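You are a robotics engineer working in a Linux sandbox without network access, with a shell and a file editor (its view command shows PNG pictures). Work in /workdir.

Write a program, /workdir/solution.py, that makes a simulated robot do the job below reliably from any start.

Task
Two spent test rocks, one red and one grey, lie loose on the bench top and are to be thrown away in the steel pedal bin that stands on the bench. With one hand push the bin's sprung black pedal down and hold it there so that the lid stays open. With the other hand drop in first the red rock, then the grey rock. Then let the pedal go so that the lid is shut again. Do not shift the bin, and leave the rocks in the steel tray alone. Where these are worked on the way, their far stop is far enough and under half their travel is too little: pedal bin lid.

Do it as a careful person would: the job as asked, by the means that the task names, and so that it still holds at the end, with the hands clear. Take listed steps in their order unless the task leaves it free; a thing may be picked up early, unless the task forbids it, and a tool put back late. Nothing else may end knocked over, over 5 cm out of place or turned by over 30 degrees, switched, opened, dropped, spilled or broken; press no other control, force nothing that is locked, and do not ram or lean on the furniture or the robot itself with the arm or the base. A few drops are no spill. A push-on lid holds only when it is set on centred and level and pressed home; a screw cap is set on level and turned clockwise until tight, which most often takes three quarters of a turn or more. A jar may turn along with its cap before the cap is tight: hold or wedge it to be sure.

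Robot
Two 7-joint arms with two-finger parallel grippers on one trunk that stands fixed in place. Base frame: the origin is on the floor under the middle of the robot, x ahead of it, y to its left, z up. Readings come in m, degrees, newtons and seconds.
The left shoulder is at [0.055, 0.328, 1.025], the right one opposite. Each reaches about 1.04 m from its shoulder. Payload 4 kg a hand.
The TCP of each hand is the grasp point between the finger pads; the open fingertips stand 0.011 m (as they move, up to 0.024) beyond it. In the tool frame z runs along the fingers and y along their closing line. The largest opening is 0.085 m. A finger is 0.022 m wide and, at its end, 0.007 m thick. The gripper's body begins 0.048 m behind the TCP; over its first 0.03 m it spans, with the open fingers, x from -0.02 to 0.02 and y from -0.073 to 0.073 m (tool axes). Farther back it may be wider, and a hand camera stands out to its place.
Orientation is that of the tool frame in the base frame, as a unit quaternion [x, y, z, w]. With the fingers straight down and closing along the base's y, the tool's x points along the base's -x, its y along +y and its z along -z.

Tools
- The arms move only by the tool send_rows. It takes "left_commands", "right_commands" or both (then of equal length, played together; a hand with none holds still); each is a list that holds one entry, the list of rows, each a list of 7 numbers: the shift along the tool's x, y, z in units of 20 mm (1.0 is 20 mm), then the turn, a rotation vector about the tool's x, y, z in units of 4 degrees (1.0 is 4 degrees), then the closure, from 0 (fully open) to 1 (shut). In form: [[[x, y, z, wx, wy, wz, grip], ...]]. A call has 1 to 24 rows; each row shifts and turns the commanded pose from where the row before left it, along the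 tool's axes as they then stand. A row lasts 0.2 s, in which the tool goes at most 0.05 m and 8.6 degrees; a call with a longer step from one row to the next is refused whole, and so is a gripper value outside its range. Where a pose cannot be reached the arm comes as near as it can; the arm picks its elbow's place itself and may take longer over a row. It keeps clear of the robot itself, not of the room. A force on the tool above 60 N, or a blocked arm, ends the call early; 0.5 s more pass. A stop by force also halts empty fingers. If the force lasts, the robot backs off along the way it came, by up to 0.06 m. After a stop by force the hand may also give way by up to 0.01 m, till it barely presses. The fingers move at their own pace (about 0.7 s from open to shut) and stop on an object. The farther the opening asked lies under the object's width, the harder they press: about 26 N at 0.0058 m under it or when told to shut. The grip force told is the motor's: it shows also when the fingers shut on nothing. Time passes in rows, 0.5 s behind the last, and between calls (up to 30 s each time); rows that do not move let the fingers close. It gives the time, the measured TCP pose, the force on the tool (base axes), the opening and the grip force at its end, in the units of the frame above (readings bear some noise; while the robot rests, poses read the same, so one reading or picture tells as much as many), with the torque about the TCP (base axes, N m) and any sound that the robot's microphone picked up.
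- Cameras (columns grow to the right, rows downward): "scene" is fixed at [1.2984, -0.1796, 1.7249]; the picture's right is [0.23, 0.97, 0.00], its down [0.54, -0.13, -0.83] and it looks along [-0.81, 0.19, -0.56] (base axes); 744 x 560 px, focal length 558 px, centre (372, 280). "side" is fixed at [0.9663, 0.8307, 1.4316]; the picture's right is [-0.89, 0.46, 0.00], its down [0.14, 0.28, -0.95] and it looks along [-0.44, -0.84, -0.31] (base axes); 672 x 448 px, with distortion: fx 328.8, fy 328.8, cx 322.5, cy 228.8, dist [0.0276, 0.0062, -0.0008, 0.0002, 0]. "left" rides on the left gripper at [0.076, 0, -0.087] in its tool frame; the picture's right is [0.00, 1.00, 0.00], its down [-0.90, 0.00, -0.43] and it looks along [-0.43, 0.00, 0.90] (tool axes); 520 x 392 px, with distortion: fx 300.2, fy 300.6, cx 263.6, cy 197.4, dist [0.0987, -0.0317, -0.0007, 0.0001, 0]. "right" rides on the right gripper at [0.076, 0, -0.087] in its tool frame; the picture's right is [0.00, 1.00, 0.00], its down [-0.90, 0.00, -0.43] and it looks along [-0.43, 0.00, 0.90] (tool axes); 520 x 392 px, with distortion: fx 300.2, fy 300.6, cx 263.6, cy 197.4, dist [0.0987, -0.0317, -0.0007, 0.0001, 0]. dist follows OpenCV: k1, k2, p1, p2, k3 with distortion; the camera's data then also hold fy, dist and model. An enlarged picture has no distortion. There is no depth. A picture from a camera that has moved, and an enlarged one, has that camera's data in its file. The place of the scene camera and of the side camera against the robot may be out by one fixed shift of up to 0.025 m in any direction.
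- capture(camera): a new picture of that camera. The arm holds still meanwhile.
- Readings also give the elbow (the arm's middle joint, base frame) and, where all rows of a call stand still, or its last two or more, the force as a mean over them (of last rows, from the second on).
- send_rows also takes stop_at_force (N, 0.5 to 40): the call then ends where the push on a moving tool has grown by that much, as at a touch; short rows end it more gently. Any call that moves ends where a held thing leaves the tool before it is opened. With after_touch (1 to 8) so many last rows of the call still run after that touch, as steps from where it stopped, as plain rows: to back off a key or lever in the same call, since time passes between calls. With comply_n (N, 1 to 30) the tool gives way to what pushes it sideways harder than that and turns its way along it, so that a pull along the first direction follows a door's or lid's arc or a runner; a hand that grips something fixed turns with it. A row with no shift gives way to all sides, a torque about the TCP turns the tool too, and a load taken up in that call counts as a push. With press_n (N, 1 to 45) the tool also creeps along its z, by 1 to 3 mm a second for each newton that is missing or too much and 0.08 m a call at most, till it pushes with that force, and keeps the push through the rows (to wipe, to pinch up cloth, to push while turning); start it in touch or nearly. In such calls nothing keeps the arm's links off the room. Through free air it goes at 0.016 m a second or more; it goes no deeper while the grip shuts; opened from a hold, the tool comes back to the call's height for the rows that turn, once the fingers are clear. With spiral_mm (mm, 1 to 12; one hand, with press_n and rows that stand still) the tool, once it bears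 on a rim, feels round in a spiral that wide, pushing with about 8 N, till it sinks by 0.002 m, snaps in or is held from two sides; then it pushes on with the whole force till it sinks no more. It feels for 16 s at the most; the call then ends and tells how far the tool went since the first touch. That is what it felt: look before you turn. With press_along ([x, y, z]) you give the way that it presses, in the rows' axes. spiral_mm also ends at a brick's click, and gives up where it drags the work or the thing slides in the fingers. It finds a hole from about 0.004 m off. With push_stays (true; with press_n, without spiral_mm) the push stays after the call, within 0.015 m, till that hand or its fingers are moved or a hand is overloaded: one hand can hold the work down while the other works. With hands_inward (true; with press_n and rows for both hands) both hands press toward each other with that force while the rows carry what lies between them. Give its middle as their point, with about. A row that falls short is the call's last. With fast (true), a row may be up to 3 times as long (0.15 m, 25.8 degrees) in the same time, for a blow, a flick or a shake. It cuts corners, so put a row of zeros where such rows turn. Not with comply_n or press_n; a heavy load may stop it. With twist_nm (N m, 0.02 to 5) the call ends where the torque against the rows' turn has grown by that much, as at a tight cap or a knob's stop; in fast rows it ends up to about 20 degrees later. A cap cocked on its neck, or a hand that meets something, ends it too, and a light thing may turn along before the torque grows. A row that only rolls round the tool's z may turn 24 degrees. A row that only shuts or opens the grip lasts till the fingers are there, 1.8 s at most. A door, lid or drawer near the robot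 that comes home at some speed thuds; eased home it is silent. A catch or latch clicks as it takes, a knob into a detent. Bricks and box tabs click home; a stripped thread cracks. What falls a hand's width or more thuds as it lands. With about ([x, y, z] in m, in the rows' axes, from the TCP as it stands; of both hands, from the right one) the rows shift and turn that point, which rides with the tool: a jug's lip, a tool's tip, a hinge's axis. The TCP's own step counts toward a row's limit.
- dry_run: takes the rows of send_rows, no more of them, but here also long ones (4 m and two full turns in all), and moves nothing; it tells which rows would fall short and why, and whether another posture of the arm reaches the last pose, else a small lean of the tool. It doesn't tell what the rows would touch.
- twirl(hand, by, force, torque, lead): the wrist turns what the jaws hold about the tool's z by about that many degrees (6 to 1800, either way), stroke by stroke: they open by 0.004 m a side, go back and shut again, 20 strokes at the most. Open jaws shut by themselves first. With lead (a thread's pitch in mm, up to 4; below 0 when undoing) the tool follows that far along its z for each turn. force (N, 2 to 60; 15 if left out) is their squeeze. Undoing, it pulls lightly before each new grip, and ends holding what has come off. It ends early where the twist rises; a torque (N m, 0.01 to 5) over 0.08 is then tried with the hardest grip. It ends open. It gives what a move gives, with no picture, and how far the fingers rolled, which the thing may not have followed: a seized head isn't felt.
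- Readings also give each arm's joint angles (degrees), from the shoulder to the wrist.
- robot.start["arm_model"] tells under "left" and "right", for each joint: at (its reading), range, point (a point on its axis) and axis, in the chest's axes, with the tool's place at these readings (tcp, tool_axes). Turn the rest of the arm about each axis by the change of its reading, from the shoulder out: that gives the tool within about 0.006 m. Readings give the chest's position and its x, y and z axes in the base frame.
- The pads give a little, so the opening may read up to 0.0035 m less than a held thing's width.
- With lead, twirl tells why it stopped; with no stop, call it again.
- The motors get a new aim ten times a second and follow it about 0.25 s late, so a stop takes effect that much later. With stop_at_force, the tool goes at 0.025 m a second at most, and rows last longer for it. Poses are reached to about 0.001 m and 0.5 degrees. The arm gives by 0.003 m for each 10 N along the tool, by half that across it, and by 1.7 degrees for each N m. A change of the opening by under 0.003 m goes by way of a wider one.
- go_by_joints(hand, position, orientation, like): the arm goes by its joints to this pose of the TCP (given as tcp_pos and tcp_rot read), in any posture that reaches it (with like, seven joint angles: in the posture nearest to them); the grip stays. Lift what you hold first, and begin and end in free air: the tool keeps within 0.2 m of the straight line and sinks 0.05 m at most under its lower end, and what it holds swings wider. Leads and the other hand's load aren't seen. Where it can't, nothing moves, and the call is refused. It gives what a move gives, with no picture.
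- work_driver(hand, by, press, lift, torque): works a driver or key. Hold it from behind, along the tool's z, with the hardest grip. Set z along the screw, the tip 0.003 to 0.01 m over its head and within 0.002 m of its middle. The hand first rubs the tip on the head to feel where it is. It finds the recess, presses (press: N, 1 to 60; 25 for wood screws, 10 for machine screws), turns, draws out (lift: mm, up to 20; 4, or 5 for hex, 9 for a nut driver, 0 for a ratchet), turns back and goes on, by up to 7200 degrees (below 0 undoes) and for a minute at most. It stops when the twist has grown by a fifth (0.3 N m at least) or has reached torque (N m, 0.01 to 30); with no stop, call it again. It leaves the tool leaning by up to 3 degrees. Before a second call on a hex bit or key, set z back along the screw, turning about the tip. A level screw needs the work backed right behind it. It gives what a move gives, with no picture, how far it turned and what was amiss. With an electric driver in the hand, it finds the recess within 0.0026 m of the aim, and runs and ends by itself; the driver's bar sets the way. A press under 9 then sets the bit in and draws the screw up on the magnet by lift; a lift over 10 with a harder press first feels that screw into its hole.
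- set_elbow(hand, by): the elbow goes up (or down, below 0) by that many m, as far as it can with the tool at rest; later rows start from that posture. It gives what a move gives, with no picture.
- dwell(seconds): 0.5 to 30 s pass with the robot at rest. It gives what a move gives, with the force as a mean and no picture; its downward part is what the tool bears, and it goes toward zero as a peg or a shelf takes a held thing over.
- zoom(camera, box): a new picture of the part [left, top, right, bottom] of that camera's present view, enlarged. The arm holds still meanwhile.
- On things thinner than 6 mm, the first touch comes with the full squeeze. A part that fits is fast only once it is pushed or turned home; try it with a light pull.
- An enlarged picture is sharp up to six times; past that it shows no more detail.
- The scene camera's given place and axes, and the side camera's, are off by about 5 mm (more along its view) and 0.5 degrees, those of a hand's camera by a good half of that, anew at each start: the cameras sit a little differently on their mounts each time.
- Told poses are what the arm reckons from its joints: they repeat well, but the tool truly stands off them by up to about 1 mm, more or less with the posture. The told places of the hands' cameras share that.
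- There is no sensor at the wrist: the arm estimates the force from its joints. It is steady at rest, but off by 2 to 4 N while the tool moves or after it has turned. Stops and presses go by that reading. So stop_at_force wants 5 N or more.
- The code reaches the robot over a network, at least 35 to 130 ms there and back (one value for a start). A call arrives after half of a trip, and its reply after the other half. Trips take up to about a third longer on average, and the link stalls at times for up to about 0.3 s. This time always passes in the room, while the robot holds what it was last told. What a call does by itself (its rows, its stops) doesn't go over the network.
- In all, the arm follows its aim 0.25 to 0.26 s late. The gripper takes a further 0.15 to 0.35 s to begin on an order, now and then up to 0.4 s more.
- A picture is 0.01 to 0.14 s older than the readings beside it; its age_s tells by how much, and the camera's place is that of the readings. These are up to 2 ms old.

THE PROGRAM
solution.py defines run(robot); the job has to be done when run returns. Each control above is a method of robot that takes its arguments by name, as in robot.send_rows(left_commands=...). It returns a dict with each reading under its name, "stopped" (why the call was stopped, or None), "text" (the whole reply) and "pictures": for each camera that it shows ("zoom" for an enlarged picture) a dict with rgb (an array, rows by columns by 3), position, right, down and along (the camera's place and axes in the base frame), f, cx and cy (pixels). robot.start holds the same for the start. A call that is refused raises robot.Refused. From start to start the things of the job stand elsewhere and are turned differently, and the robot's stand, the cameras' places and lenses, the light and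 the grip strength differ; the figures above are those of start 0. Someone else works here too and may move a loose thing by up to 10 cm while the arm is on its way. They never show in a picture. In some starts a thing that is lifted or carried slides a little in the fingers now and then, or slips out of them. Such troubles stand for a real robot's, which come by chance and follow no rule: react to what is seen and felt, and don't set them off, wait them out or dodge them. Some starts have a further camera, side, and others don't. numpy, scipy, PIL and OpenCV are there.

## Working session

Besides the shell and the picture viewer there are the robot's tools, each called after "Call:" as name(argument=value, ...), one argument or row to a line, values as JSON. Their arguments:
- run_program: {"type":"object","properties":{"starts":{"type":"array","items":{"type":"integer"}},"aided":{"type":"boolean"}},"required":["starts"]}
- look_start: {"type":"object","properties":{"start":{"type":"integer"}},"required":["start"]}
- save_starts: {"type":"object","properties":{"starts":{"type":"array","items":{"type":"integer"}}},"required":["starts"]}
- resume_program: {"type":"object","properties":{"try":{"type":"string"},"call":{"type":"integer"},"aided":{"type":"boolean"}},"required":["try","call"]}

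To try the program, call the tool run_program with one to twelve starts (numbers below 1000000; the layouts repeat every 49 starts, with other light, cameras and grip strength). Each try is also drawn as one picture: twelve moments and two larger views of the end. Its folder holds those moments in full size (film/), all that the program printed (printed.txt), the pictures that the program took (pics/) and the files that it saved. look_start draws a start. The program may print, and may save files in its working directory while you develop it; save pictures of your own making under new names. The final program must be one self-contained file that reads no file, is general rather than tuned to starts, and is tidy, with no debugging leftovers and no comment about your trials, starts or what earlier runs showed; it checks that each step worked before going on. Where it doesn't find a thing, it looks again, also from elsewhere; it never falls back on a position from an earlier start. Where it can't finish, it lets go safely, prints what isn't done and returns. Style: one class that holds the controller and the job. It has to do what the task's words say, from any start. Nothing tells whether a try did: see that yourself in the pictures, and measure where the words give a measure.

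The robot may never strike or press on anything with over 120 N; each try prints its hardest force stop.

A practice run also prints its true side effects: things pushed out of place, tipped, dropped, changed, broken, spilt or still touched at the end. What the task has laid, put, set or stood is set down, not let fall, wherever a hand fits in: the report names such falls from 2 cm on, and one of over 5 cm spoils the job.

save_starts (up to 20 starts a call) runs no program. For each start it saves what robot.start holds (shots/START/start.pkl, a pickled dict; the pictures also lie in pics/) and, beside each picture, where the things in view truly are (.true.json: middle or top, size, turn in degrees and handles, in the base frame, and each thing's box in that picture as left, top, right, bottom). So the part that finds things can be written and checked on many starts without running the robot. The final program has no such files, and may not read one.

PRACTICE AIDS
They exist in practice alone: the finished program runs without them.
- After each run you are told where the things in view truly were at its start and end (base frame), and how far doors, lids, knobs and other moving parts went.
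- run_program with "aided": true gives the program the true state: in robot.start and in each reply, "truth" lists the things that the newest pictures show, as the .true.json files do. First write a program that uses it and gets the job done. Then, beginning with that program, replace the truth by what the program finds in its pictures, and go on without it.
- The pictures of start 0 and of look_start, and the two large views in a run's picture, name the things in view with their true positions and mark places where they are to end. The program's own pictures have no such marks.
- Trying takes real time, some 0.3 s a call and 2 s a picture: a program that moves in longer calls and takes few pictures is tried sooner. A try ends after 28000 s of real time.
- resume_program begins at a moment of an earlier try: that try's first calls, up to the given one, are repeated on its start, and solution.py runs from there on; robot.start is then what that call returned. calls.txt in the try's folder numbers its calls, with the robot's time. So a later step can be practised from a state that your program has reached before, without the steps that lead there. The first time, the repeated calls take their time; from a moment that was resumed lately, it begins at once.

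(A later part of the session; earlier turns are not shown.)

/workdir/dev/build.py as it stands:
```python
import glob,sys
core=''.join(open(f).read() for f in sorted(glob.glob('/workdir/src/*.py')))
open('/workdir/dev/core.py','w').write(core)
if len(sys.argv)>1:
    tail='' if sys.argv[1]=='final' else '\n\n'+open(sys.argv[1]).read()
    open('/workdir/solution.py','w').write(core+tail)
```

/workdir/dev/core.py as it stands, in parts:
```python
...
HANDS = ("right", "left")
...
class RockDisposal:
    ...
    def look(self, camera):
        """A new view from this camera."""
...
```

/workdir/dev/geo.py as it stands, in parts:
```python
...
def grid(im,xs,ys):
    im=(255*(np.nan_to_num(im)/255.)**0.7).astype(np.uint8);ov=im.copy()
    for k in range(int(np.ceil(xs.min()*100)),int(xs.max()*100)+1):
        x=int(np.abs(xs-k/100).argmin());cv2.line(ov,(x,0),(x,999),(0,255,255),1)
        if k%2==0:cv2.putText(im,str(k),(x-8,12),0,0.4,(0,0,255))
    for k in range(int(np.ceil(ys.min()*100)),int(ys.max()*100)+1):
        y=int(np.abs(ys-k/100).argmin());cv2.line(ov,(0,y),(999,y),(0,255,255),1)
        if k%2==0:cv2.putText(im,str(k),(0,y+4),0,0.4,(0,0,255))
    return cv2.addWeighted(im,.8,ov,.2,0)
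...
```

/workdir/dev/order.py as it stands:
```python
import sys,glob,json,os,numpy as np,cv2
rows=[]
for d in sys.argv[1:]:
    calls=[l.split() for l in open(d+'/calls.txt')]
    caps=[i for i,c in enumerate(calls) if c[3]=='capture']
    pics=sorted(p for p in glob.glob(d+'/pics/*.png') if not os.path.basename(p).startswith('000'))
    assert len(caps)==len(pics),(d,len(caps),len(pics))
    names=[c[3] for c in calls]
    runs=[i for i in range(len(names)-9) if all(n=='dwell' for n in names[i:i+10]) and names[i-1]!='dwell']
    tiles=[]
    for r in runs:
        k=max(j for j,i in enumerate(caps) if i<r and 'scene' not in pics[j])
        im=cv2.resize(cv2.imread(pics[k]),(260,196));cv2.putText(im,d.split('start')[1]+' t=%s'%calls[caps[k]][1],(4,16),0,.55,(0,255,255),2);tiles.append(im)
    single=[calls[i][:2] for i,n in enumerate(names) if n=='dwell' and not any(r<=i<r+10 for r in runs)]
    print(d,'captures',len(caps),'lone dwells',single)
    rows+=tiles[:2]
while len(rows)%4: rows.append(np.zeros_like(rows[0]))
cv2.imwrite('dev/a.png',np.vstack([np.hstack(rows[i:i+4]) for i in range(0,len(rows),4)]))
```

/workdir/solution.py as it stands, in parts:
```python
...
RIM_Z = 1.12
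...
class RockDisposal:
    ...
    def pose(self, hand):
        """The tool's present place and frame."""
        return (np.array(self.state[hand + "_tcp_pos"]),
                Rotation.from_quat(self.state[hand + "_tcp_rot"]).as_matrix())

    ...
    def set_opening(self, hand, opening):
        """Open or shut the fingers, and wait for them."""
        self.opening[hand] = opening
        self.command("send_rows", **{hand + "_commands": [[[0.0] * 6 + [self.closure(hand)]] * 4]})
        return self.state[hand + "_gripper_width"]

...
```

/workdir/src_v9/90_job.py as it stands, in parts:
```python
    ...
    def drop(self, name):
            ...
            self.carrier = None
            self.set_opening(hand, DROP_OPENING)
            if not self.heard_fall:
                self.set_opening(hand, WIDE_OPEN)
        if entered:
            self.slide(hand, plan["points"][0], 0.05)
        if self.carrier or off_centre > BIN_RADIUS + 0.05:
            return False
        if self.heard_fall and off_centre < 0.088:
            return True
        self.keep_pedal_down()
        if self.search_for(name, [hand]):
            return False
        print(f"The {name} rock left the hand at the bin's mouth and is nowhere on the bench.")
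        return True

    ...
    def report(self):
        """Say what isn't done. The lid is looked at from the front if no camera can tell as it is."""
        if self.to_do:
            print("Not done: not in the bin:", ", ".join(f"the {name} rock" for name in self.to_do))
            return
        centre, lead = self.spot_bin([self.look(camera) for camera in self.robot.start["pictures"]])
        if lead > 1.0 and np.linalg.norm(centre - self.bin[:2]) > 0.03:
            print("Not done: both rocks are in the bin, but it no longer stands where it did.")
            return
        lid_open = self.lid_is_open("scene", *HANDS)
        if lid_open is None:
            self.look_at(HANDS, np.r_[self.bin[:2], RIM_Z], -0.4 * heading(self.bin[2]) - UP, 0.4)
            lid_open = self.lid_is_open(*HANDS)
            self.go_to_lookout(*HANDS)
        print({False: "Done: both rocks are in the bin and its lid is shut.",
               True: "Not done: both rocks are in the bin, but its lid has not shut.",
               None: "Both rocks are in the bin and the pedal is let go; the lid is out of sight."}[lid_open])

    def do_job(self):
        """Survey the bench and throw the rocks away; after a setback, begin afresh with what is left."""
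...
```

Call:
run_program(
  starts=[629658,311705,916801,773550,774786,803668,810346,654329,215328,168977,255229,42986],
)

```text
start 629658: the program ran to its end; ended at 242 s after 129 calls; force stops 0; side effects: none; picture: runs/055_start629658/film.png
truly, at the start (base frame, m): pedal bin lid middle [0.713, -0.133, 1.138], turned to -0.0 degrees (shut 0.0, open 94.0); test rock middle [0.457, 0.264, 0.789], turned -175.0 degrees; pedal bin middle [0.714, -0.133, 0.947], turned -94.0 degrees; test rock middle [0.58, 0.512, 0.789], turned -51.0 degrees; pedal middle [0.564, -0.124, 0.814], turned to -0.0 degrees (shut 0.0, open 6.0)
truly, at the end (base frame, m): pedal bin lid middle [0.713, -0.133, 1.138], turned to -0.0 degrees (shut 0.0, open 94.0); pedal bin middle [0.714, -0.133, 0.947], turned -94.0 degrees
truly, parts that move: pedal bin lid turns from 0 (shut) to 94 (open) degrees: -0 at the start, -0 to 68.2 on the way, -0 at the end; pedal turns from 0 (shut) to 6 (open) degrees: -0 at the start, -0 to 6.5 on the way, -0 at the end
waver 0.09 flicker -0.18 
waver 0.06 flicker -0.17 
Done: both rocks are in the bin and its lid is shut.

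start 311705: the program ran to its end; ended at 295 s after 160 calls; force stops 0; side effects: none; picture: runs/055_start311705/film.png
truly, at the start (base frame, m): pedal bin lid middle [0.738, -0.151, 1.138], turned to -0.0 degrees (shut 0.0, open 94.0); test rock middle [0.661, 0.015, 0.789], turned 100.0 degrees; pedal bin middle [0.738, -0.15, 0.947], turned 0.0 degrees; test rock middle [0.611, 0.199, 0.789], turned 132.0 degrees
truly, at the end (base frame, m): pedal bin lid middle [0.739, -0.151, 1.138], turned to -0.0 degrees (shut 0.0, open 94.0); pedal bin middle [0.739, -0.15, 0.947], turned 0.0 degrees
truly, parts that move: pedal bin lid turns from 0 (shut) to 94 (open) degrees: -0 at the start, -0 to 68.2 on the way, -0 at the end; pedal turns from 0 (shut) to 6 (open) degrees: -0 at the start, -0 to 6.5 on the way, -0 at the end; bench scale tare button slides from 0 (shut) to 2 (open) mm: -0 at the start, -0 to -0 on the way, -0 at the end
waver 0.07 flicker -0.84 
waver 0.08 flicker -0.81 
Done: both rocks are in the bin and its lid is shut.

start 916801: the program ran to its end; ended at 279 s after 157 calls; force stops 0; side effects: none; picture: runs/055_start916801/film.png
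truly, at the start (base frame, m): pedal bin lid middle [0.72, -0.28, 1.138], turned to -0.0 degrees (shut 0.0, open 94.0); test rock middle [0.682, -0.059, 0.789], turned -162.0 degrees; pedal bin middle [0.72, -0.279, 0.947], turned 0.0 degrees; test rock middle [0.697, 0.202, 0.789], turned -177.0 degrees
truly, at the end (base frame, m): pedal bin lid middle [0.721, -0.28, 1.138], turned to -0.0 degrees (shut 0.0, open 94.0); pedal bin middle [0.721, -0.279, 0.947], turned 0.0 degrees
truly, parts that move: pedal bin lid turns from 0 (shut) to 94 (open) degrees: -0 at the start, -0 to 68.2 on the way, -0 at the end; pedal turns from 0 (shut) to 6 (open) degrees: -0 at the start, -0 to 6.5 on the way, -0 at the end; bench scale tare button slides from 0 (shut) to 2 (open) mm: -0 at the start, -0 to -0 on the way, -0 at the end
STOP t=94 stopped in row 4 (left hand): the held thing left the tool; the commanded pose is now the 
waver 0.13 flicker -0.19 
waver 0.12 flicker -0.31 
Done: both rocks are in the bin and its lid is shut.

start 773550: the program ran to its end; ended at 236 s after 130 calls; force stops 0; side effects: none; picture: runs/055_start773550/film.png
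truly, at the start (base frame, m): pedal bin lid middle [0.671, -0.002, 1.138], turned to -0.0 degrees (shut 0.0, open 94.0); test rock middle [0.436, 0.099, 0.789], turned -160.0 degrees; pedal bin middle [0.672, -0.002, 0.947], turned -82.0 degrees; test rock middle [0.56, 0.27, 0.789], turned 4.0 degrees
truly, at the end (base frame, m): pedal bin lid middle [0.671, -0.002, 1.138], turned to -0.0 degrees (shut 0.0, open 94.0); pedal bin middle [0.672, -0.002, 0.947], turned -82.0 degrees
truly, parts that move: pedal bin lid turns from 0 (shut) to 94 (open) degrees: -0 at the start, -0 to 68.2 on the way, -0 at the end; pedal turns from 0 (shut) to 6 (open) degrees: -0 at the start, -0 to 6.5 on the way, -0 at the end
waver 0.06 flicker -0.64 
waver 0.05 flicker -0.74 
Done: both rocks are in the bin and its lid is shut.

start 774786: the program ran to its end; ended at 261 s after 142 calls; force stops 0; side effects: none; picture: runs/055_start774786/film.png
truly, at the start (base frame, m): pedal bin lid middle [0.62, -0.3, 1.138], turned to -0.0 degrees (shut 0.0, open 94.0); test rock middle [0.605, -0.07, 0.789], turned 101.0 degrees; pedal bin middle [0.62, -0.299, 0.947], turned 0.0 degrees; test rock middle [0.589, 0.233, 0.789], turned 134.0 degrees; pedal middle [0.62, -0.449, 0.814], turned to -0.0 degrees (shut 0.0, open 6.0)
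truly, at the end (base frame, m): pedal bin lid middle [0.62, -0.3, 1.138], turned to -0.0 degrees (shut 0.0, open 94.0); pedal bin middle [0.62, -0.299, 0.947], turned 0.0 degrees
truly, parts that move: pedal bin lid turns from 0 (shut) to 94 (open) degrees: -0 at the start, -0 to 68.2 on the way, -0 at the end; pedal turns from 0 (shut) to 6 (open) degrees: -0 at the start, -0 to 6.5 on the way, -0 at the end; bench scale tare button slides from 0 (shut) to 2 (open) mm: -0 at the start, -0 to -0 on the way, -0 at the end
waver 0.06 flicker -0.71 
waver 0.13 flicker -0.75 
Done: both rocks are in the bin and its lid is shut.

start 803668: the program ran to its end; ended at 274 s after 137 calls; force stops 0; side effects: none; picture: runs/055_start803668/film.png
truly, at the start (base frame, m): pedal bin lid middle [0.679, -0.281, 1.138], turned to -0.0 degrees (shut 0.0, open 94.0); test rock middle [0.497, 0.195, 0.789], turned 175.0 degrees; pedal bin middle [0.678, -0.28, 0.947], turned 45.0 degrees; test rock middle [0.619, 0.303, 0.789], turned -26.0 degrees
truly, at the end (base frame, m): pedal bin lid middle [0.679, -0.281, 1.138], turned to -0.0 degrees (shut 0.0, open 94.0); pedal bin middle [0.679, -0.28, 0.947], turned 46.0 degrees
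truly, parts that move: pedal bin lid turns from 0 (shut) to 94 (open) degrees: -0 at the start, -0 to 68.2 on the way, -0 at the end; pedal turns from 0 (shut) to 6 (open) degrees: -0 at the start, -0 to 6.5 on the way, -0 at the end; bench scale tare button slides from 0 (shut) to 2 (open) mm: -0 at the start, -0 to -0 on the way, -0 at the end
waver 0.09 flicker -0.45 
waver 0.05 flicker -0.49 
Done: both rocks are in the bin and its lid is shut.

start 810346: the program ran to its end; ended at 236 s after 128 calls; force stops 0; side effects: none; picture: runs/055_start810346/film.png
truly, at the start (base frame, m): pedal bin lid middle [0.694, -0.194, 1.138], turned to -0.0 degrees (shut 0.0, open 94.0); test rock middle [0.528, 0.267, 0.789], turned 101.0 degrees; pedal bin middle [0.694, -0.193, 0.947], turned -25.0 degrees; test rock middle [0.515, 0.345, 0.789], turned -7.0 degrees; pedal middle [0.63, -0.329, 0.814], turned to -0.0 degrees (shut 0.0, open 6.0)
truly, at the end (base frame, m): pedal bin lid middle [0.694, -0.194, 1.138], turned to -0.0 degrees (shut 0.0, open 94.0); pedal bin middle [0.694, -0.193, 0.947], turned -25.0 degrees
truly, parts that move: pedal bin lid turns from 0 (shut) to 94 (open) degrees: -0 at the start, -0 to 68.2 on the way, -0 at the end; pedal turns from 0 (shut) to 6 (open) degrees: -0 at the start, -0 to 6.5 on the way, -0 at the end; bench scale tare button slides from 0 (shut) to 2 (open) mm: -0 at the start, -0 to -0 on the way, -0 at the end
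waver 0.04 flicker -0.77 
waver 0.02 flicker -0.84 
Done: both rocks are in the bin and its lid is shut.

start 654329: the program ran to its end; ended at 240 s after 139 calls; force stops 0; side effects: none; picture: runs/055_start654329/film.png
truly, at the start (base frame, m): pedal bin lid middle [0.62, -0.321, 1.138], turned to -0.0 degrees (shut 0.0, open 94.0); test rock middle [0.38, -0.023, 0.789], turned 80.0 degrees; pedal bin middle [0.62, -0.32, 0.947], turned 0.0 degrees; test rock middle [0.51, 0.07, 0.789], turned 115.0 degrees; pedal middle [0.62, -0.47, 0.814], turned to -0.0 degrees (shut 0.0, open 6.0)
truly, at the end (base frame, m): pedal bin lid middle [0.62, -0.321, 1.138], turned to -0.0 degrees (shut 0.0, open 94.0); pedal bin middle [0.62, -0.32, 0.947], turned 0.0 degrees
truly, parts that move: pedal bin lid turns from 0 (shut) to 94 (open) degrees: -0 at the start, -0 to 68.2 on the way, -0 at the end; pedal turns from 0 (shut) to 6 (open) degrees: -0 at the start, -0 to 6.5 on the way, -0 at the end; bench scale tare button slides from 0 (shut) to 2 (open) mm: -0 at the start, -0 to -0 on the way, -0 at the end
waver 0.05 flicker -0.31 
waver 0.05 flicker -0.32 
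Done: both rocks are in the bin and its lid is shut.

start 215328: the program ran to its end; ended at 229 s after 129 calls; force stops 0; side effects: none; picture: runs/055_start215328/film.png
truly, at the start (base frame, m): pedal bin lid middle [0.736, -0.132, 1.138], turned to -0.0 degrees (shut 0.0, open 94.0); test rock middle [0.598, 0.102, 0.789], turned -91.0 degrees; pedal bin middle [0.737, -0.132, 0.947], turned -86.0 degrees; test rock middle [0.614, 0.273, 0.789], turned 15.0 degrees; pedal middle [0.587, -0.143, 0.814], turned to -0.0 degrees (shut 0.0, open 6.0)
truly, at the end (base frame, m): pedal bin lid middle [0.736, -0.132, 1.138], turned to -0.0 degrees (shut 0.0, open 94.0); pedal bin middle [0.737, -0.132, 0.947], turned -86.0 degrees
truly, parts that move: pedal bin lid turns from 0 (shut) to 94 (open) degrees: -0 at the start, -0 to 68.2 on the way, -0 at the end; pedal turns from 0 (shut) to 6 (open) degrees: -0 at the start, -0 to 6.5 on the way, -0 at the end
waver 0.02 flicker -0.52 
waver 0.05 flicker -0.51 
Done: both rocks are in the bin and its lid is shut.

start 168977: the program ran to its end; ended at 268 s after 140 calls; force stops 0; side effects: none; picture: runs/055_start168977/film.png
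truly, at the start (base frame, m): pedal bin lid middle [0.686, -0.274, 1.138], turned to -0.0 degrees (shut 0.0, open 94.0); test rock middle [0.656, 0.079, 0.789], turned -91.0 degrees; pedal bin middle [0.685, -0.274, 0.947], turned 82.0 degrees; test rock middle [0.5, 0.311, 0.789], turned -161.0 degrees; soil tamper middle [0.582, 0.13, 0.842], turned -90.0 degrees
truly, at the end (base frame, m): pedal bin lid middle [0.686, -0.274, 1.138], turned to -0.0 degrees (shut 0.0, open 94.0); pedal bin middle [0.685, -0.274, 0.947], turned 82.0 degrees
truly, parts that move: pedal bin lid turns from 0 (shut) to 94 (open) degrees: -0 at the start, -0 to 68.2 on the way, -0 at the end; pedal turns from 0 (shut) to 6 (open) degrees: -0 at the start, -0 to 6.5 on the way, -0 at the end; bench scale tare button slides from 0 (shut) to 2 (open) mm: -0 at the start, -0 to -0 on the way, -0 at the end
waver 0.11 flicker -0.22 
waver 0.13 flicker -0.28 
Done: both rocks are in the bin and its lid is shut.

start 255229: the program ran to its end; ended at 257 s after 138 calls; force stops 0; side effects: none; picture: runs/055_start255229/film.png
truly, at the start (base frame, m): pedal bin lid middle [0.765, -0.07, 1.138], turned to -0.0 degrees (shut 0.0, open 94.0); test rock middle [0.573, 0.08, 0.789], turned -111.0 degrees; pedal bin middle [0.765, -0.071, 0.947], turned 168.0 degrees; test rock middle [0.678, 0.341, 0.789], turned -128.0 degrees
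truly, at the end (base frame, m): pedal bin lid middle [0.766, -0.07, 1.138], turned to -0.0 degrees (shut 0.0, open 94.0); pedal bin middle [0.766, -0.071, 0.947], turned 168.0 degrees
truly, parts that move: pedal bin lid turns from 0 (shut) to 94 (open) degrees: -0 at the start, -0 to 68.3 on the way, -0 at the end; pedal turns from 0 (shut) to 6 (open) degrees: -0 at the start, -0 to 6.5 on the way, -0 at the end
waver 0.07 flicker -0.12 
STOP t=189 stopped (right hand): the held thing left the tool; the commanded pose is now the measured
waver 0.11 flicker -0.15 
Done: both rocks are in the bin and its lid is shut.

start 42986: the program ran to its end; ended at 231 s after 128 calls; force stops 0; side effects: none; picture: runs/055_start42986/film.png
truly, at the start (base frame, m): pedal bin lid middle [0.638, -0.207, 1.138], turned to -0.0 degrees (shut 0.0, open 94.0); test rock middle [0.383, -0.076, 0.789], turned 160.0 degrees; pedal bin middle [0.638, -0.206, 0.947], turned -7.0 degrees; test rock middle [0.578, 0.159, 0.789], turned 49.0 degrees; pedal middle [0.618, -0.355, 0.814], turned to -0.0 degrees (shut 0.0, open 6.0)
truly, at the end (base frame, m): pedal bin lid middle [0.638, -0.207, 1.138], turned to -0.0 degrees (shut 0.0, open 94.0); pedal bin middle [0.639, -0.206, 0.947], turned -7.0 degrees
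truly, parts that move: pedal bin lid turns from 0 (shut) to 94 (open) degrees: -0 at the start, -0 to 68.2 on the way, -0 at the end; pedal turns from 0 (shut) to 6 (open) degrees: -0 at the start, -0 to 6.5 on the way, -0 at the end; bench scale tare button slides from 0 (shut) to 2 (open) mm: -0 at the start, -0 to -0 on the way, -0 at the end
waver 0.08 flicker -0.33 
waver 0.07 flicker -0.32 
Done: both rocks are in the bin and its lid is shut.
```

```bash
cd /workdir && grep -A32 "held thing left" runs/055_start255229/log.txt | cut -c1-200 | grep -v "plan_\|look scene"; echo; grep -A14 "held thing left" runs/055_start916801/log.txt | cut -c1-160 | grep -v "plan_\|look scene"; echo; for d in runs/055_start*; do echo $d $(grep -c "heard: thud" $d/log.txt) $(grep "drop .* -> " $d/log.txt | grep -v plan_ | awk '{printf "%s=%s ",$4,$NF}') $(ls $d/pics | grep -c "side.png") $(grep spot_bin $d/log.txt | sed 's/.*-> //' | tr '\n' ' '); done; echo "runs with / without side camera:"; ls -d runs/0[2-5]*_start* | while read d; do [ -f $d/pics/000_side.png ] && echo with || echo without; done | sort | uniq -c
```

```text
 190.9  97     !! go_by_joints stopped (right hand): the held thing left the tool; the commanded pose is now the measured one ['heard: thud'] [([0.74, -0.003, 1.224], [0.5, -4.8, -3.0], 0.0), ([0.824,
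 190.9  97     go_to right  -> False
 190.9  97     travel right  -> False
 190.9  97   drop grey  -> True
 190.9  97 dispose grey  -> None
 190.9  97 > steady_bin
 196.6 107   TREMBLE waver 0.11 flicker -0.15 False [2.71, 2.7, 2.46, 2.1, 2.1, 2.2, 2.22, 2.4, 2.37, 2.3]
 196.6 107 steady_bin  -> None
 196.6 107 > stand_down
 196.6 107   > let_pedal_go
 196.6 107     > step_aside right
 201.7 110     step_aside right  -> True
 228.1 117   let_pedal_go  -> None
 255.0 130 stand_down  -> None
 255.0 132 look right #27
 255.0 133 look left #28
 255.0 134 look side #29
 255.0 134 spot_bin  -> [[0.77, -0.072], 3.890431]
 255.0 136 look right #31
 255.0 137 look left #32
 255.0 137 lid_is_open scene right left  -> False

  95.4  51       !! send_rows stopped in row 4 (left hand): the held thing left the tool; the commanded pose is now the measured one [] [([0.724, -0.452, 0.812]
  95.4  51       slide left  -> False
  95.4  51     pinch red  -> False
 100.1  57     keep_pedal_down  -> None
 100.1  57       height -0.0032 [-6.2, 2.3, 15.4]
 102.7  58     set_opening left  -> 0.072
 105.5  59     > pinch red
 105.5  60       look left #13
 105.5  60       find_rock red  -> rock [0.677, -0.048]
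 108.9  62       look left #14
 108.9  62       find_rock red  -> rock [0.677, -0.048]
 113.9  64       set_opening left  -> 0.044
 115.3  65       set_opening left  -> 0.044
 117.9  66     pinch red  -> True

runs/055_start168977 2 red=True grey=True 3 [[0.686, -0.276], 2.753261] [[0.68, -0.276], 2.603834]
runs/055_start215328 3 red=True grey=True 3 [[0.74, -0.132], 2.734602] [[0.74, -0.132], 2.809838]
runs/055_start255229 2 red=True grey=True 3 [[0.764, -0.072], 3.3579366] [[0.77, -0.072], 3.890431]
runs/055_start311705 2 red=True grey=True 3 [[0.74, -0.15], 1.5331982] [[0.74, -0.15], 1.7138829]
runs/055_start42986 2 red=True grey=True 3 [[0.644, -0.204], 3.2642112] [[0.644, -0.204], 3.366052]
runs/055_start629658 3 red=True grey=True 3 [[0.71, -0.126], 1.7908956] [[0.71, -0.126], 1.9417017]
runs/055_start654329 2 red=True grey=True 3 [[0.626, -0.324], 2.8222315] [[0.626, -0.324], 2.7341824]
runs/055_start773550 2 red=True grey=True 3 [[0.674, -0.006], 3.1930163] [[0.674, -0.006], 3.5242217]
runs/055_start774786 2 red=True grey=True 3 [[0.62, -0.3], 2.3846598] [[0.62, -0.3], 2.4131374]
runs/055_start803668 3 red=True grey=True 3 [[0.674, -0.282], 2.4425054] [[0.674, -0.282], 2.2174487]
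runs/055_start810346 2 red=True grey=True 3 [[0.698, -0.192], 3.1003113] [[0.698, -0.192], 3.2417645]
runs/055_start916801 3 red=True grey=True 3 [[0.722, -0.282], 3.2285287] [[0.722, -0.282], 3.1511993]
runs with / without side camera:
    166 with
     19 without
```

```bash
cd /workdir && for s in 215328 629658 803668; do grep -B1 -A1 "heard: thud" runs/055_start$s/log.txt | cut -c1-125 | grep "thud"; grep "> let_pedal_go" runs/055_start$s/log.txt; done; python3 - <<'E'
def sub(f,a,b):
    s=open(f).read();assert s.count(a)==1,(f,a);open(f,'w').write(s.replace(a,b))
sub('src/90_job.py','''        if self.heard_fall and off_centre < 0.088:
            return True
''','''        if entered and self.heard_fall and off_centre < 0.088:
            return True
''')
sub('src/90_job.py','''[self.look(camera) for camera in self.robot.start["pictures"]])
        if lead > 1.0 and np''','''[self.look(camera) for camera in ("scene", *HANDS)])
        if lead > 1.0 and np''')
E
cat > dev/tail_where.py <<'E'
def run(robot):
    for c in('right','left','scene'): print(c,[(t['name'],t['centre']) for t in robot.capture(camera=c)['truth'] if t['name'] in('test rock','pedal bin')])
E
python3 dev/build.py dev/tail_where.py
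```

```text
 112.8  60     !! send_rows None ['heard: thud, thud'] [([0.572, -0.152, 0.812], [-0.2, -1.2, 16.0], 0.0), ([0.718, -0.112, 1
 158.3  90     !! send_rows None ['heard: thud'] [([0.572, -0.152, 0.812], [0.1, -1.0, 15.4], 0.0), ([0.735, -0.129, 1.138], 
 181.8 107     !! send_rows None ['heard: thud'] [([0.57, -0.152, 0.84], [-2.1, 0.6, 7.9], 0.0), ([0.422, -0.065, 1.125], [0.
 166.8 101   > let_pedal_go
 128.8  61     !! send_rows None ['heard: thud'] [([0.547, -0.128, 0.813], [-2.5, -1.4, 16.7], 0.0), ([0.714, -0.122, 1.129],
 174.9  91     !! send_rows None ['heard: thud'] [([0.547, -0.128, 0.813], [-2.2, -1.9, 17.7], 0.0), ([0.713, -0.117, 1.149],
 200.8 108     !! send_rows None ['heard: thud'] [([0.546, -0.129, 0.843], [-4.5, -2.7, 5.7], 0.0), ([0.432, 0.009, 1.16], [-
 182.5 102   > let_pedal_go
 141.1  61     !! send_rows None ['heard: thud'] [([0.778, -0.417, 0.811], [-4.2, -0.7, 13.5], 0.0), ([0.735, -0.209, 1.164],
 197.7  95     !! send_rows None ['heard: thud, thud'] [([0.78, -0.418, 0.81], [-4.4, -0.7, 15.8], 0.0), ([0.741, -0.223, 1.1
 218.1 111     !! send_rows None ['heard: thud'] [([0.777, -0.417, 0.839], [-5.8, -1.4, 8.2], 0.0), ([0.655, 0.054, 1.091], [
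 206.9 106   > let_pedal_go
```

Call:
resume_program(
  try="runs/055_start255229",
  call=107,
  aided=true,
)

```text
start 255229: the program ran to its end; ended at 197 s after 3 calls; force stops 0; side effects: bin pedal is still touched; picture: runs/056_start255229/film.png
truly, at the start (base frame, m): pedal bin lid middle [0.765, -0.07, 1.138], turned to -0.0 degrees (shut 0.0, open 94.0); test rock middle [0.573, 0.08, 0.789], turned -111.0 degrees; pedal bin middle [0.765, -0.071, 0.947], turned 168.0 degrees; test rock middle [0.678, 0.341, 0.789], turned -128.0 degrees
truly, at the end (base frame, m): pedal bin lid middle [0.748, -0.153, 1.244], turned to 64.4 degrees (shut 0.0, open 94.0); test rock middle [0.758, -0.068, 0.813], turned -67.0 degrees; pedal bin middle [0.766, -0.071, 0.947], turned 168.0 degrees; test rock middle [0.775, 0.021, 0.812], turned -153.0 degrees; pedal middle [0.796, 0.075, 0.788], turned to 6.1 degrees (shut 0.0, open 6.0); sleeved rod middle [0.96, 0.05, 0.855], turned -40.0 degrees; soil tamper middle [0.687, 0.13, 0.842], turned -90.0 degrees; rod rack middle [0.99, 0.02, 0.796], turned -90.0 degrees; sleeved rod middle [1.02, 0.11, 0.855], turned 110.0 degrees; sleeved rod middle [1.02, 0.05, 0.855], turned 160.0 degrees; sleeved rod middle [0.96, -0.07, 0.855], turned 60.0 degrees; sleeved rod middle [1.02, -0.01, 0.855], turned -150.0 degrees; sleeved rod middle [1.02, -0.07, 0.855], turned -100.0 degrees; soil scoop middle [1.16, 0.0, 0.796], turned -90.0 degrees; weighing cup middle [1.03, -0.21, 0.815], turned -90.0 degrees; soil cup middle [1.17, -0.2, 0.823], turned -90.0 degrees
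truly, parts that move: pedal bin lid turns from 0 (shut) to 94 (open) degrees: -0 at the start, -0 to 68.3 on the way, 64.4 at the end; pedal turns from 0 (shut) to 6 (open) degrees: -0 at the start, -0 to 6.5 on the way, 6.1 at the end
right [('test rock', [0.758, -0.068, 0.813]), ('pedal bin', [0.766, -0.071, 0.947]), ('test rock', [0.775, 0.021, 0.812])]
left [('test rock', [0.758, -0.068, 0.813]), ('pedal bin', [0.766, -0.071, 0.947]), ('test rock', [0.775, 0.021, 0.812])]
scene [('test rock', [0.758, -0.068, 0.813]), ('pedal bin', [0.766, -0.071, 0.947]), ('test rock', [0.775, 0.021, 0.812])]
```

```bash
cd /workdir && python3 - <<'E'
s=open('dev/tail_log.py').read();a=s.index('def run(robot)')
open('dev/tail_mouth.py','w').write(s[:a]+'''class Slip(Dev):
    done=False
    def travel(self,hand,goal):
        r=super().travel(hand,goal);p=self.pose(hand)[0]
        if r and self.carrier==hand and not self.done and p[2]>RIM_Z and np.linalg.norm(p[:2]-self.bin[:2])<.075:
            self.done=True;print('INJECTED slip at',p.round(3));self.carrier=None;self.set_opening(hand,.06);self.set_opening(hand,0.0);return False
        return r
def run(robot):
    J=Slip(robot);J.raw=[];J.do_job()
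''')
E
python3 dev/build.py dev/tail_mouth.py && python3 -m py_compile solution.py && sed -n '/def drop/,/^    def barred/p' src/90_job.py
```

```text
    def drop(self, name):
        """Carry the held rock into the bin's mouth and let it go. False if it fell elsewhere."""
        hand = self.picker
        plan = self.best_of(self.plan_drop, hand)
        if plan["gap"] < LEAST_GAP:
            raise RuntimeError("the bin's mouth is out of reach")
        entered = self.travel(hand, plan["postures"][0])
        if entered:
            self.keep_pedal_down()
            if self.lid_is_open(hand, "scene") is False:
                raise RuntimeError("the lid did not open")
            self.slide(hand, plan["points"][-1], 0.025, stop_at_force=TOUCH_FORCE)
        place, frame = self.pose(hand)
        self.last_place[name] = place = place + 0.012 * frame[:, 2]
        off_centre = np.linalg.norm(place[:2] - self.bin[:2])
        if entered and self.carrier and off_centre < 0.088:
            self.carrier = None
            self.set_opening(hand, DROP_OPENING)
            if not self.heard_fall:
                self.set_opening(hand, WIDE_OPEN)
        if entered:
            self.slide(hand, plan["points"][0], 0.05)
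        if self.carrier or off_centre > BIN_RADIUS + 0.05:
            return False
        if entered and self.heard_fall and off_centre < 0.088:
            return True
        self.keep_pedal_down()
        if self.search_for(name, [hand]):
            return False
        print(f"The {name} rock left the hand at the bin's mouth and is nowhere on the bench.")
        return True

    def barred(self, name, plan):
```

Call:
run_program(
  starts=[629658,255229,42986],
)

```text
start 629658: the program ran to its end; ended at 257 s after 151 calls; force stops 0; side effects: none; picture: runs/057_start629658/film.png
truly, at the start (base frame, m): pedal bin lid middle [0.713, -0.133, 1.138], turned to -0.0 degrees (shut 0.0, open 94.0); test rock middle [0.457, 0.264, 0.789], turned -175.0 degrees; pedal bin middle [0.714, -0.133, 0.947], turned -94.0 degrees; test rock middle [0.58, 0.512, 0.789], turned -51.0 degrees; pedal middle [0.564, -0.124, 0.814], turned to -0.0 degrees (shut 0.0, open 6.0)
truly, at the end (base frame, m): pedal bin lid middle [0.713, -0.133, 1.138], turned to -0.0 degrees (shut 0.0, open 94.0); test rock middle [0.634, -0.164, 0.807], turned 143.0 degrees; pedal bin middle [0.714, -0.133, 0.947], turned -94.0 degrees; test rock middle [0.803, -0.167, 0.82], turned -15.0 degrees
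truly, parts that move: pedal bin lid turns from 0 (shut) to 94 (open) degrees: -0 at the start, -0 to 68.2 on the way, -0 at the end; pedal turns from 0 (shut) to 6 (open) degrees: -0 at the start, -0 to 6.5 on the way, -0 at the end
INJECTED slip at [ 0.689 -0.099  1.189]
The red rock left the hand at the bin's mouth and is nowhere on the bench.
waver 0.04 flicker -0.12 
waver 0.10 flicker -0.11 
Done: both rocks are in the bin and its lid is shut.

start 255229: the program ran to its end; ended at 236 s after 134 calls; force stops 0; side effects: none; picture: runs/057_start255229/film.png
truly, at the start (base frame, m): pedal bin lid middle [0.765, -0.07, 1.138], turned to -0.0 degrees (shut 0.0, open 94.0); test rock middle [0.573, 0.08, 0.789], turned -111.0 degrees; pedal bin middle [0.765, -0.071, 0.947], turned 168.0 degrees; test rock middle [0.678, 0.341, 0.789], turned -128.0 degrees
truly, at the end (base frame, m): pedal bin lid middle [0.766, -0.07, 1.138], turned to -0.0 degrees (shut 0.0, open 94.0); test rock middle [0.854, -0.058, 0.813], turned -87.0 degrees; pedal bin middle [0.765, -0.071, 0.947], turned 168.0 degrees; test rock middle [0.822, -0.017, 0.82], turned 8.0 degrees
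truly, parts that move: pedal bin lid turns from 0 (shut) to 94 (open) degrees: -0 at the start, -0 to 68.2 on the way, -0 at the end; pedal turns from 0 (shut) to 6 (open) degrees: -0 at the start, -0 to 6.5 on the way, -0 at the end
waver 0.10 flicker -0.22 
waver 0.16 flicker -0.22 
Done: both rocks are in the bin and its lid is shut.

start 42986: the program ran to its end; ended at 276 s after 161 calls; force stops 0; side effects: none; picture: runs/057_start42986/film.png
truly, at the start (base frame, m): pedal bin lid middle [0.638, -0.207, 1.138], turned to -0.0 degrees (shut 0.0, open 94.0); test rock middle [0.383, -0.076, 0.789], turned 160.0 degrees; pedal bin middle [0.638, -0.206, 0.947], turned -7.0 degrees; test rock middle [0.578, 0.159, 0.789], turned 49.0 degrees; pedal middle [0.618, -0.355, 0.814], turned to -0.0 degrees (shut 0.0, open 6.0)
truly, at the end (base frame, m): pedal bin lid middle [0.638, -0.207, 1.138], turned to -0.0 degrees (shut 0.0, open 94.0); test rock middle [0.644, -0.118, 0.813], turned -65.0 degrees; pedal bin middle [0.639, -0.206, 0.947], turned -7.0 degrees; test rock middle [0.564, -0.239, 0.812], turned 85.0 degrees
truly, parts that move: pedal bin lid turns from 0 (shut) to 94 (open) degrees: -0 at the start, -0 to 68.2 on the way, -0 at the end; pedal turns from 0 (shut) to 6 (open) degrees: -0 at the start, -0 to 6.5 on the way, -0 at the end; bench scale tare button slides from 0 (shut) to 2 (open) mm: -0 at the start, -0 to -0 on the way, -0 at the end
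INJECTED slip at [ 0.608 -0.268  1.206]
The red rock left the hand at the bin's mouth and is nowhere on the bench.
waver 0.10 flicker -0.35 
waver 0.08 flicker -0.34 
Done: both rocks are in the bin and its lid is shut.
```

```bash
cd /workdir && python3 dev/build.py final && rm -rf src_v10 && cp -r src src_v10 && python3 -m py_compile solution.py && echo "long lines: $(awk 'length>110' solution.py | wc -l)" && diff dev/final_candidate.py solution.py; cp solution.py dev/final_candidate.py; md5sum solution.py && python3 - <<'E'
import glob,random
tried={int(d.split('start')[1]) for d in glob.glob('/workdir/runs/*_start*')}
random.seed(77)
L=list(range(49));random.shuffle(L);S=[]
for l in L:
    while True:
        s=random.randrange(1,20400)*49+l
        if s not in tried and s<1000000: break
    S.append(s)
for a,b in((0,10),(10,20),(20,29),(29,39),(39,49)): print(S[a:b],[s%49 for s in S[a:b]])
E
python3 - <<'E'
s=open('/workdir/dev/order.py').read()
s=s.replace("runs=[i for i in range(len(names)-9) if all(n=='dwell' for n in names[i:i+10]) and names[i-1]!='dwell']","runs=[i for i in range(len(names)-9) if names[i:i+10]==['dwell','capture']*5 and names[i-2:i]!=['dwell','capture']]")
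s=s.replace("print(d,'captures',len(caps),'lone dwells',single)","print(d[5:],'checks',len(runs),'lone dwells',single)").replace("(260,196)","(200,150)").replace("%4","%6").replace("i+4","i+6").replace("len(rows),4","len(rows),6").replace(",.55,",",.45,").replace("(0,255,255),2","(0,255,255),1")
open('/workdir/dev/order.py','w').write(s)
E
```

```text
long lines: 0
64a65,68
> # While the bin stands still, the push on the pedal and the picture of its rim change less than this.
> WAVER = 0.25  # newtons
> FLICKER = 1.0  # grey levels beyond the camera's grain
> 
66d69
< WAVER = 0.45  # newtons; the push on the pedal changes less than this between readings if the bin is still
355a359,369
> def flicker(views, centre):
>     """How much the mouth of a bin at centre changes between the views of a fixed camera."""
>     pixels, seen = project(views[0], level_grid(centre[:2] - 0.15, centre[:2] + 0.15, 0.002, RIM_Z))
>     if seen.mean() < 0.2:
>         return 0.0
>     greys = [sample(cv2.GaussianBlur(view["rgb"].mean(2), (0, 0), 1.2), pixels)[seen] for view in views]
>     changes = np.abs([after - np.polyval(np.polyfit(before, after, 3), before)  # evens out the exposure
>                       for before, after in zip(greys, greys[1:])])
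>     return np.percentile(changes, 99) - 5 * np.median(changes)
> 
> 
1217a1232,1240
>     def bin_trembles(self):
>         """Whether the hand on the pedal feels the bin tremble, or the scene camera sees it."""
>         pushes, views = [], []
>         for _ in range(5):
>             reply = self.command("dwell", seconds=0.5)
>             pushes += [reply[self.treader + reading][2] for reading in ("_mean force", "_ft_force")]
>             views.append(self.look("scene"))
>         return np.abs(np.diff(pushes)).mean() > WAVER or flicker(views, self.bin) > FLICKER
> 
1219c1242
<         """If a rock has set the bin rocking, lay the free fingertips on its rim until it stands still."""
---
>         """If a rock has set the bin trembling, lay the free fingertips on its rim, or it may wander off."""
1222,1223c1245
<             pushes = [self.command("dwell", seconds=0.5)[self.treader + "_ft_force"][2] for _ in range(10)]
<             if np.abs(np.diff(pushes)).mean() < WAVER:
---
>             if not self.bin_trembles():
1331c1353
<         if self.heard_fall and off_centre < 0.088:
---
>         if entered and self.heard_fall and off_centre < 0.088:
1380a1403,1406
>             return
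>         centre, lead = self.spot_bin([self.look(camera) for camera in ("scene", *HANDS)])
>         if lead > 1.0 and np.linalg.norm(centre - self.bin[:2]) > 0.03:
>             print("Not done: both rocks are in the bin, but it no longer stands where it did.")
4ab34f967374ae13399026dbaa6d7c7a  solution.py
[926300, 740608, 127428, 863868, 171047, 436663, 714160, 886421, 195112, 564326] [4, 22, 28, 47, 37, 24, 34, 11, 43, 42]
[850555, 90581, 648845, 935326, 972426, 852578, 397967, 351937, 919542, 758357] [13, 29, 36, 14, 21, 27, 38, 19, 8, 33]
[646508, 222169, 617129, 20590, 56440, 83932, 796151, 63363, 574943] [2, 3, 23, 10, 41, 44, 48, 6, 26]
[694992, 189341, 411141, 809285, 903724, 784980, 89898, 757139, 152889, 236764] [25, 5, 31, 1, 17, 0, 32, 40, 9, 45]
[478916, 852929, 147471, 27605, 779597, 566780, 667150, 924201, 1196, 99927] [39, 35, 30, 18, 7, 46, 15, 12, 20, 16]
```

```bash
cd /workdir && md5sum solution.py dev/final_candidate.py && wc -l solution.py && ls runs | tail -5
```

```text
4ab34f967374ae13399026dbaa6d7c7a  solution.py
4ab34f967374ae13399026dbaa6d7c7a  dev/final_candidate.py
1438 solution.py
055_start916801
056_start255229
057_start255229
057_start42986
057_start629658
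```

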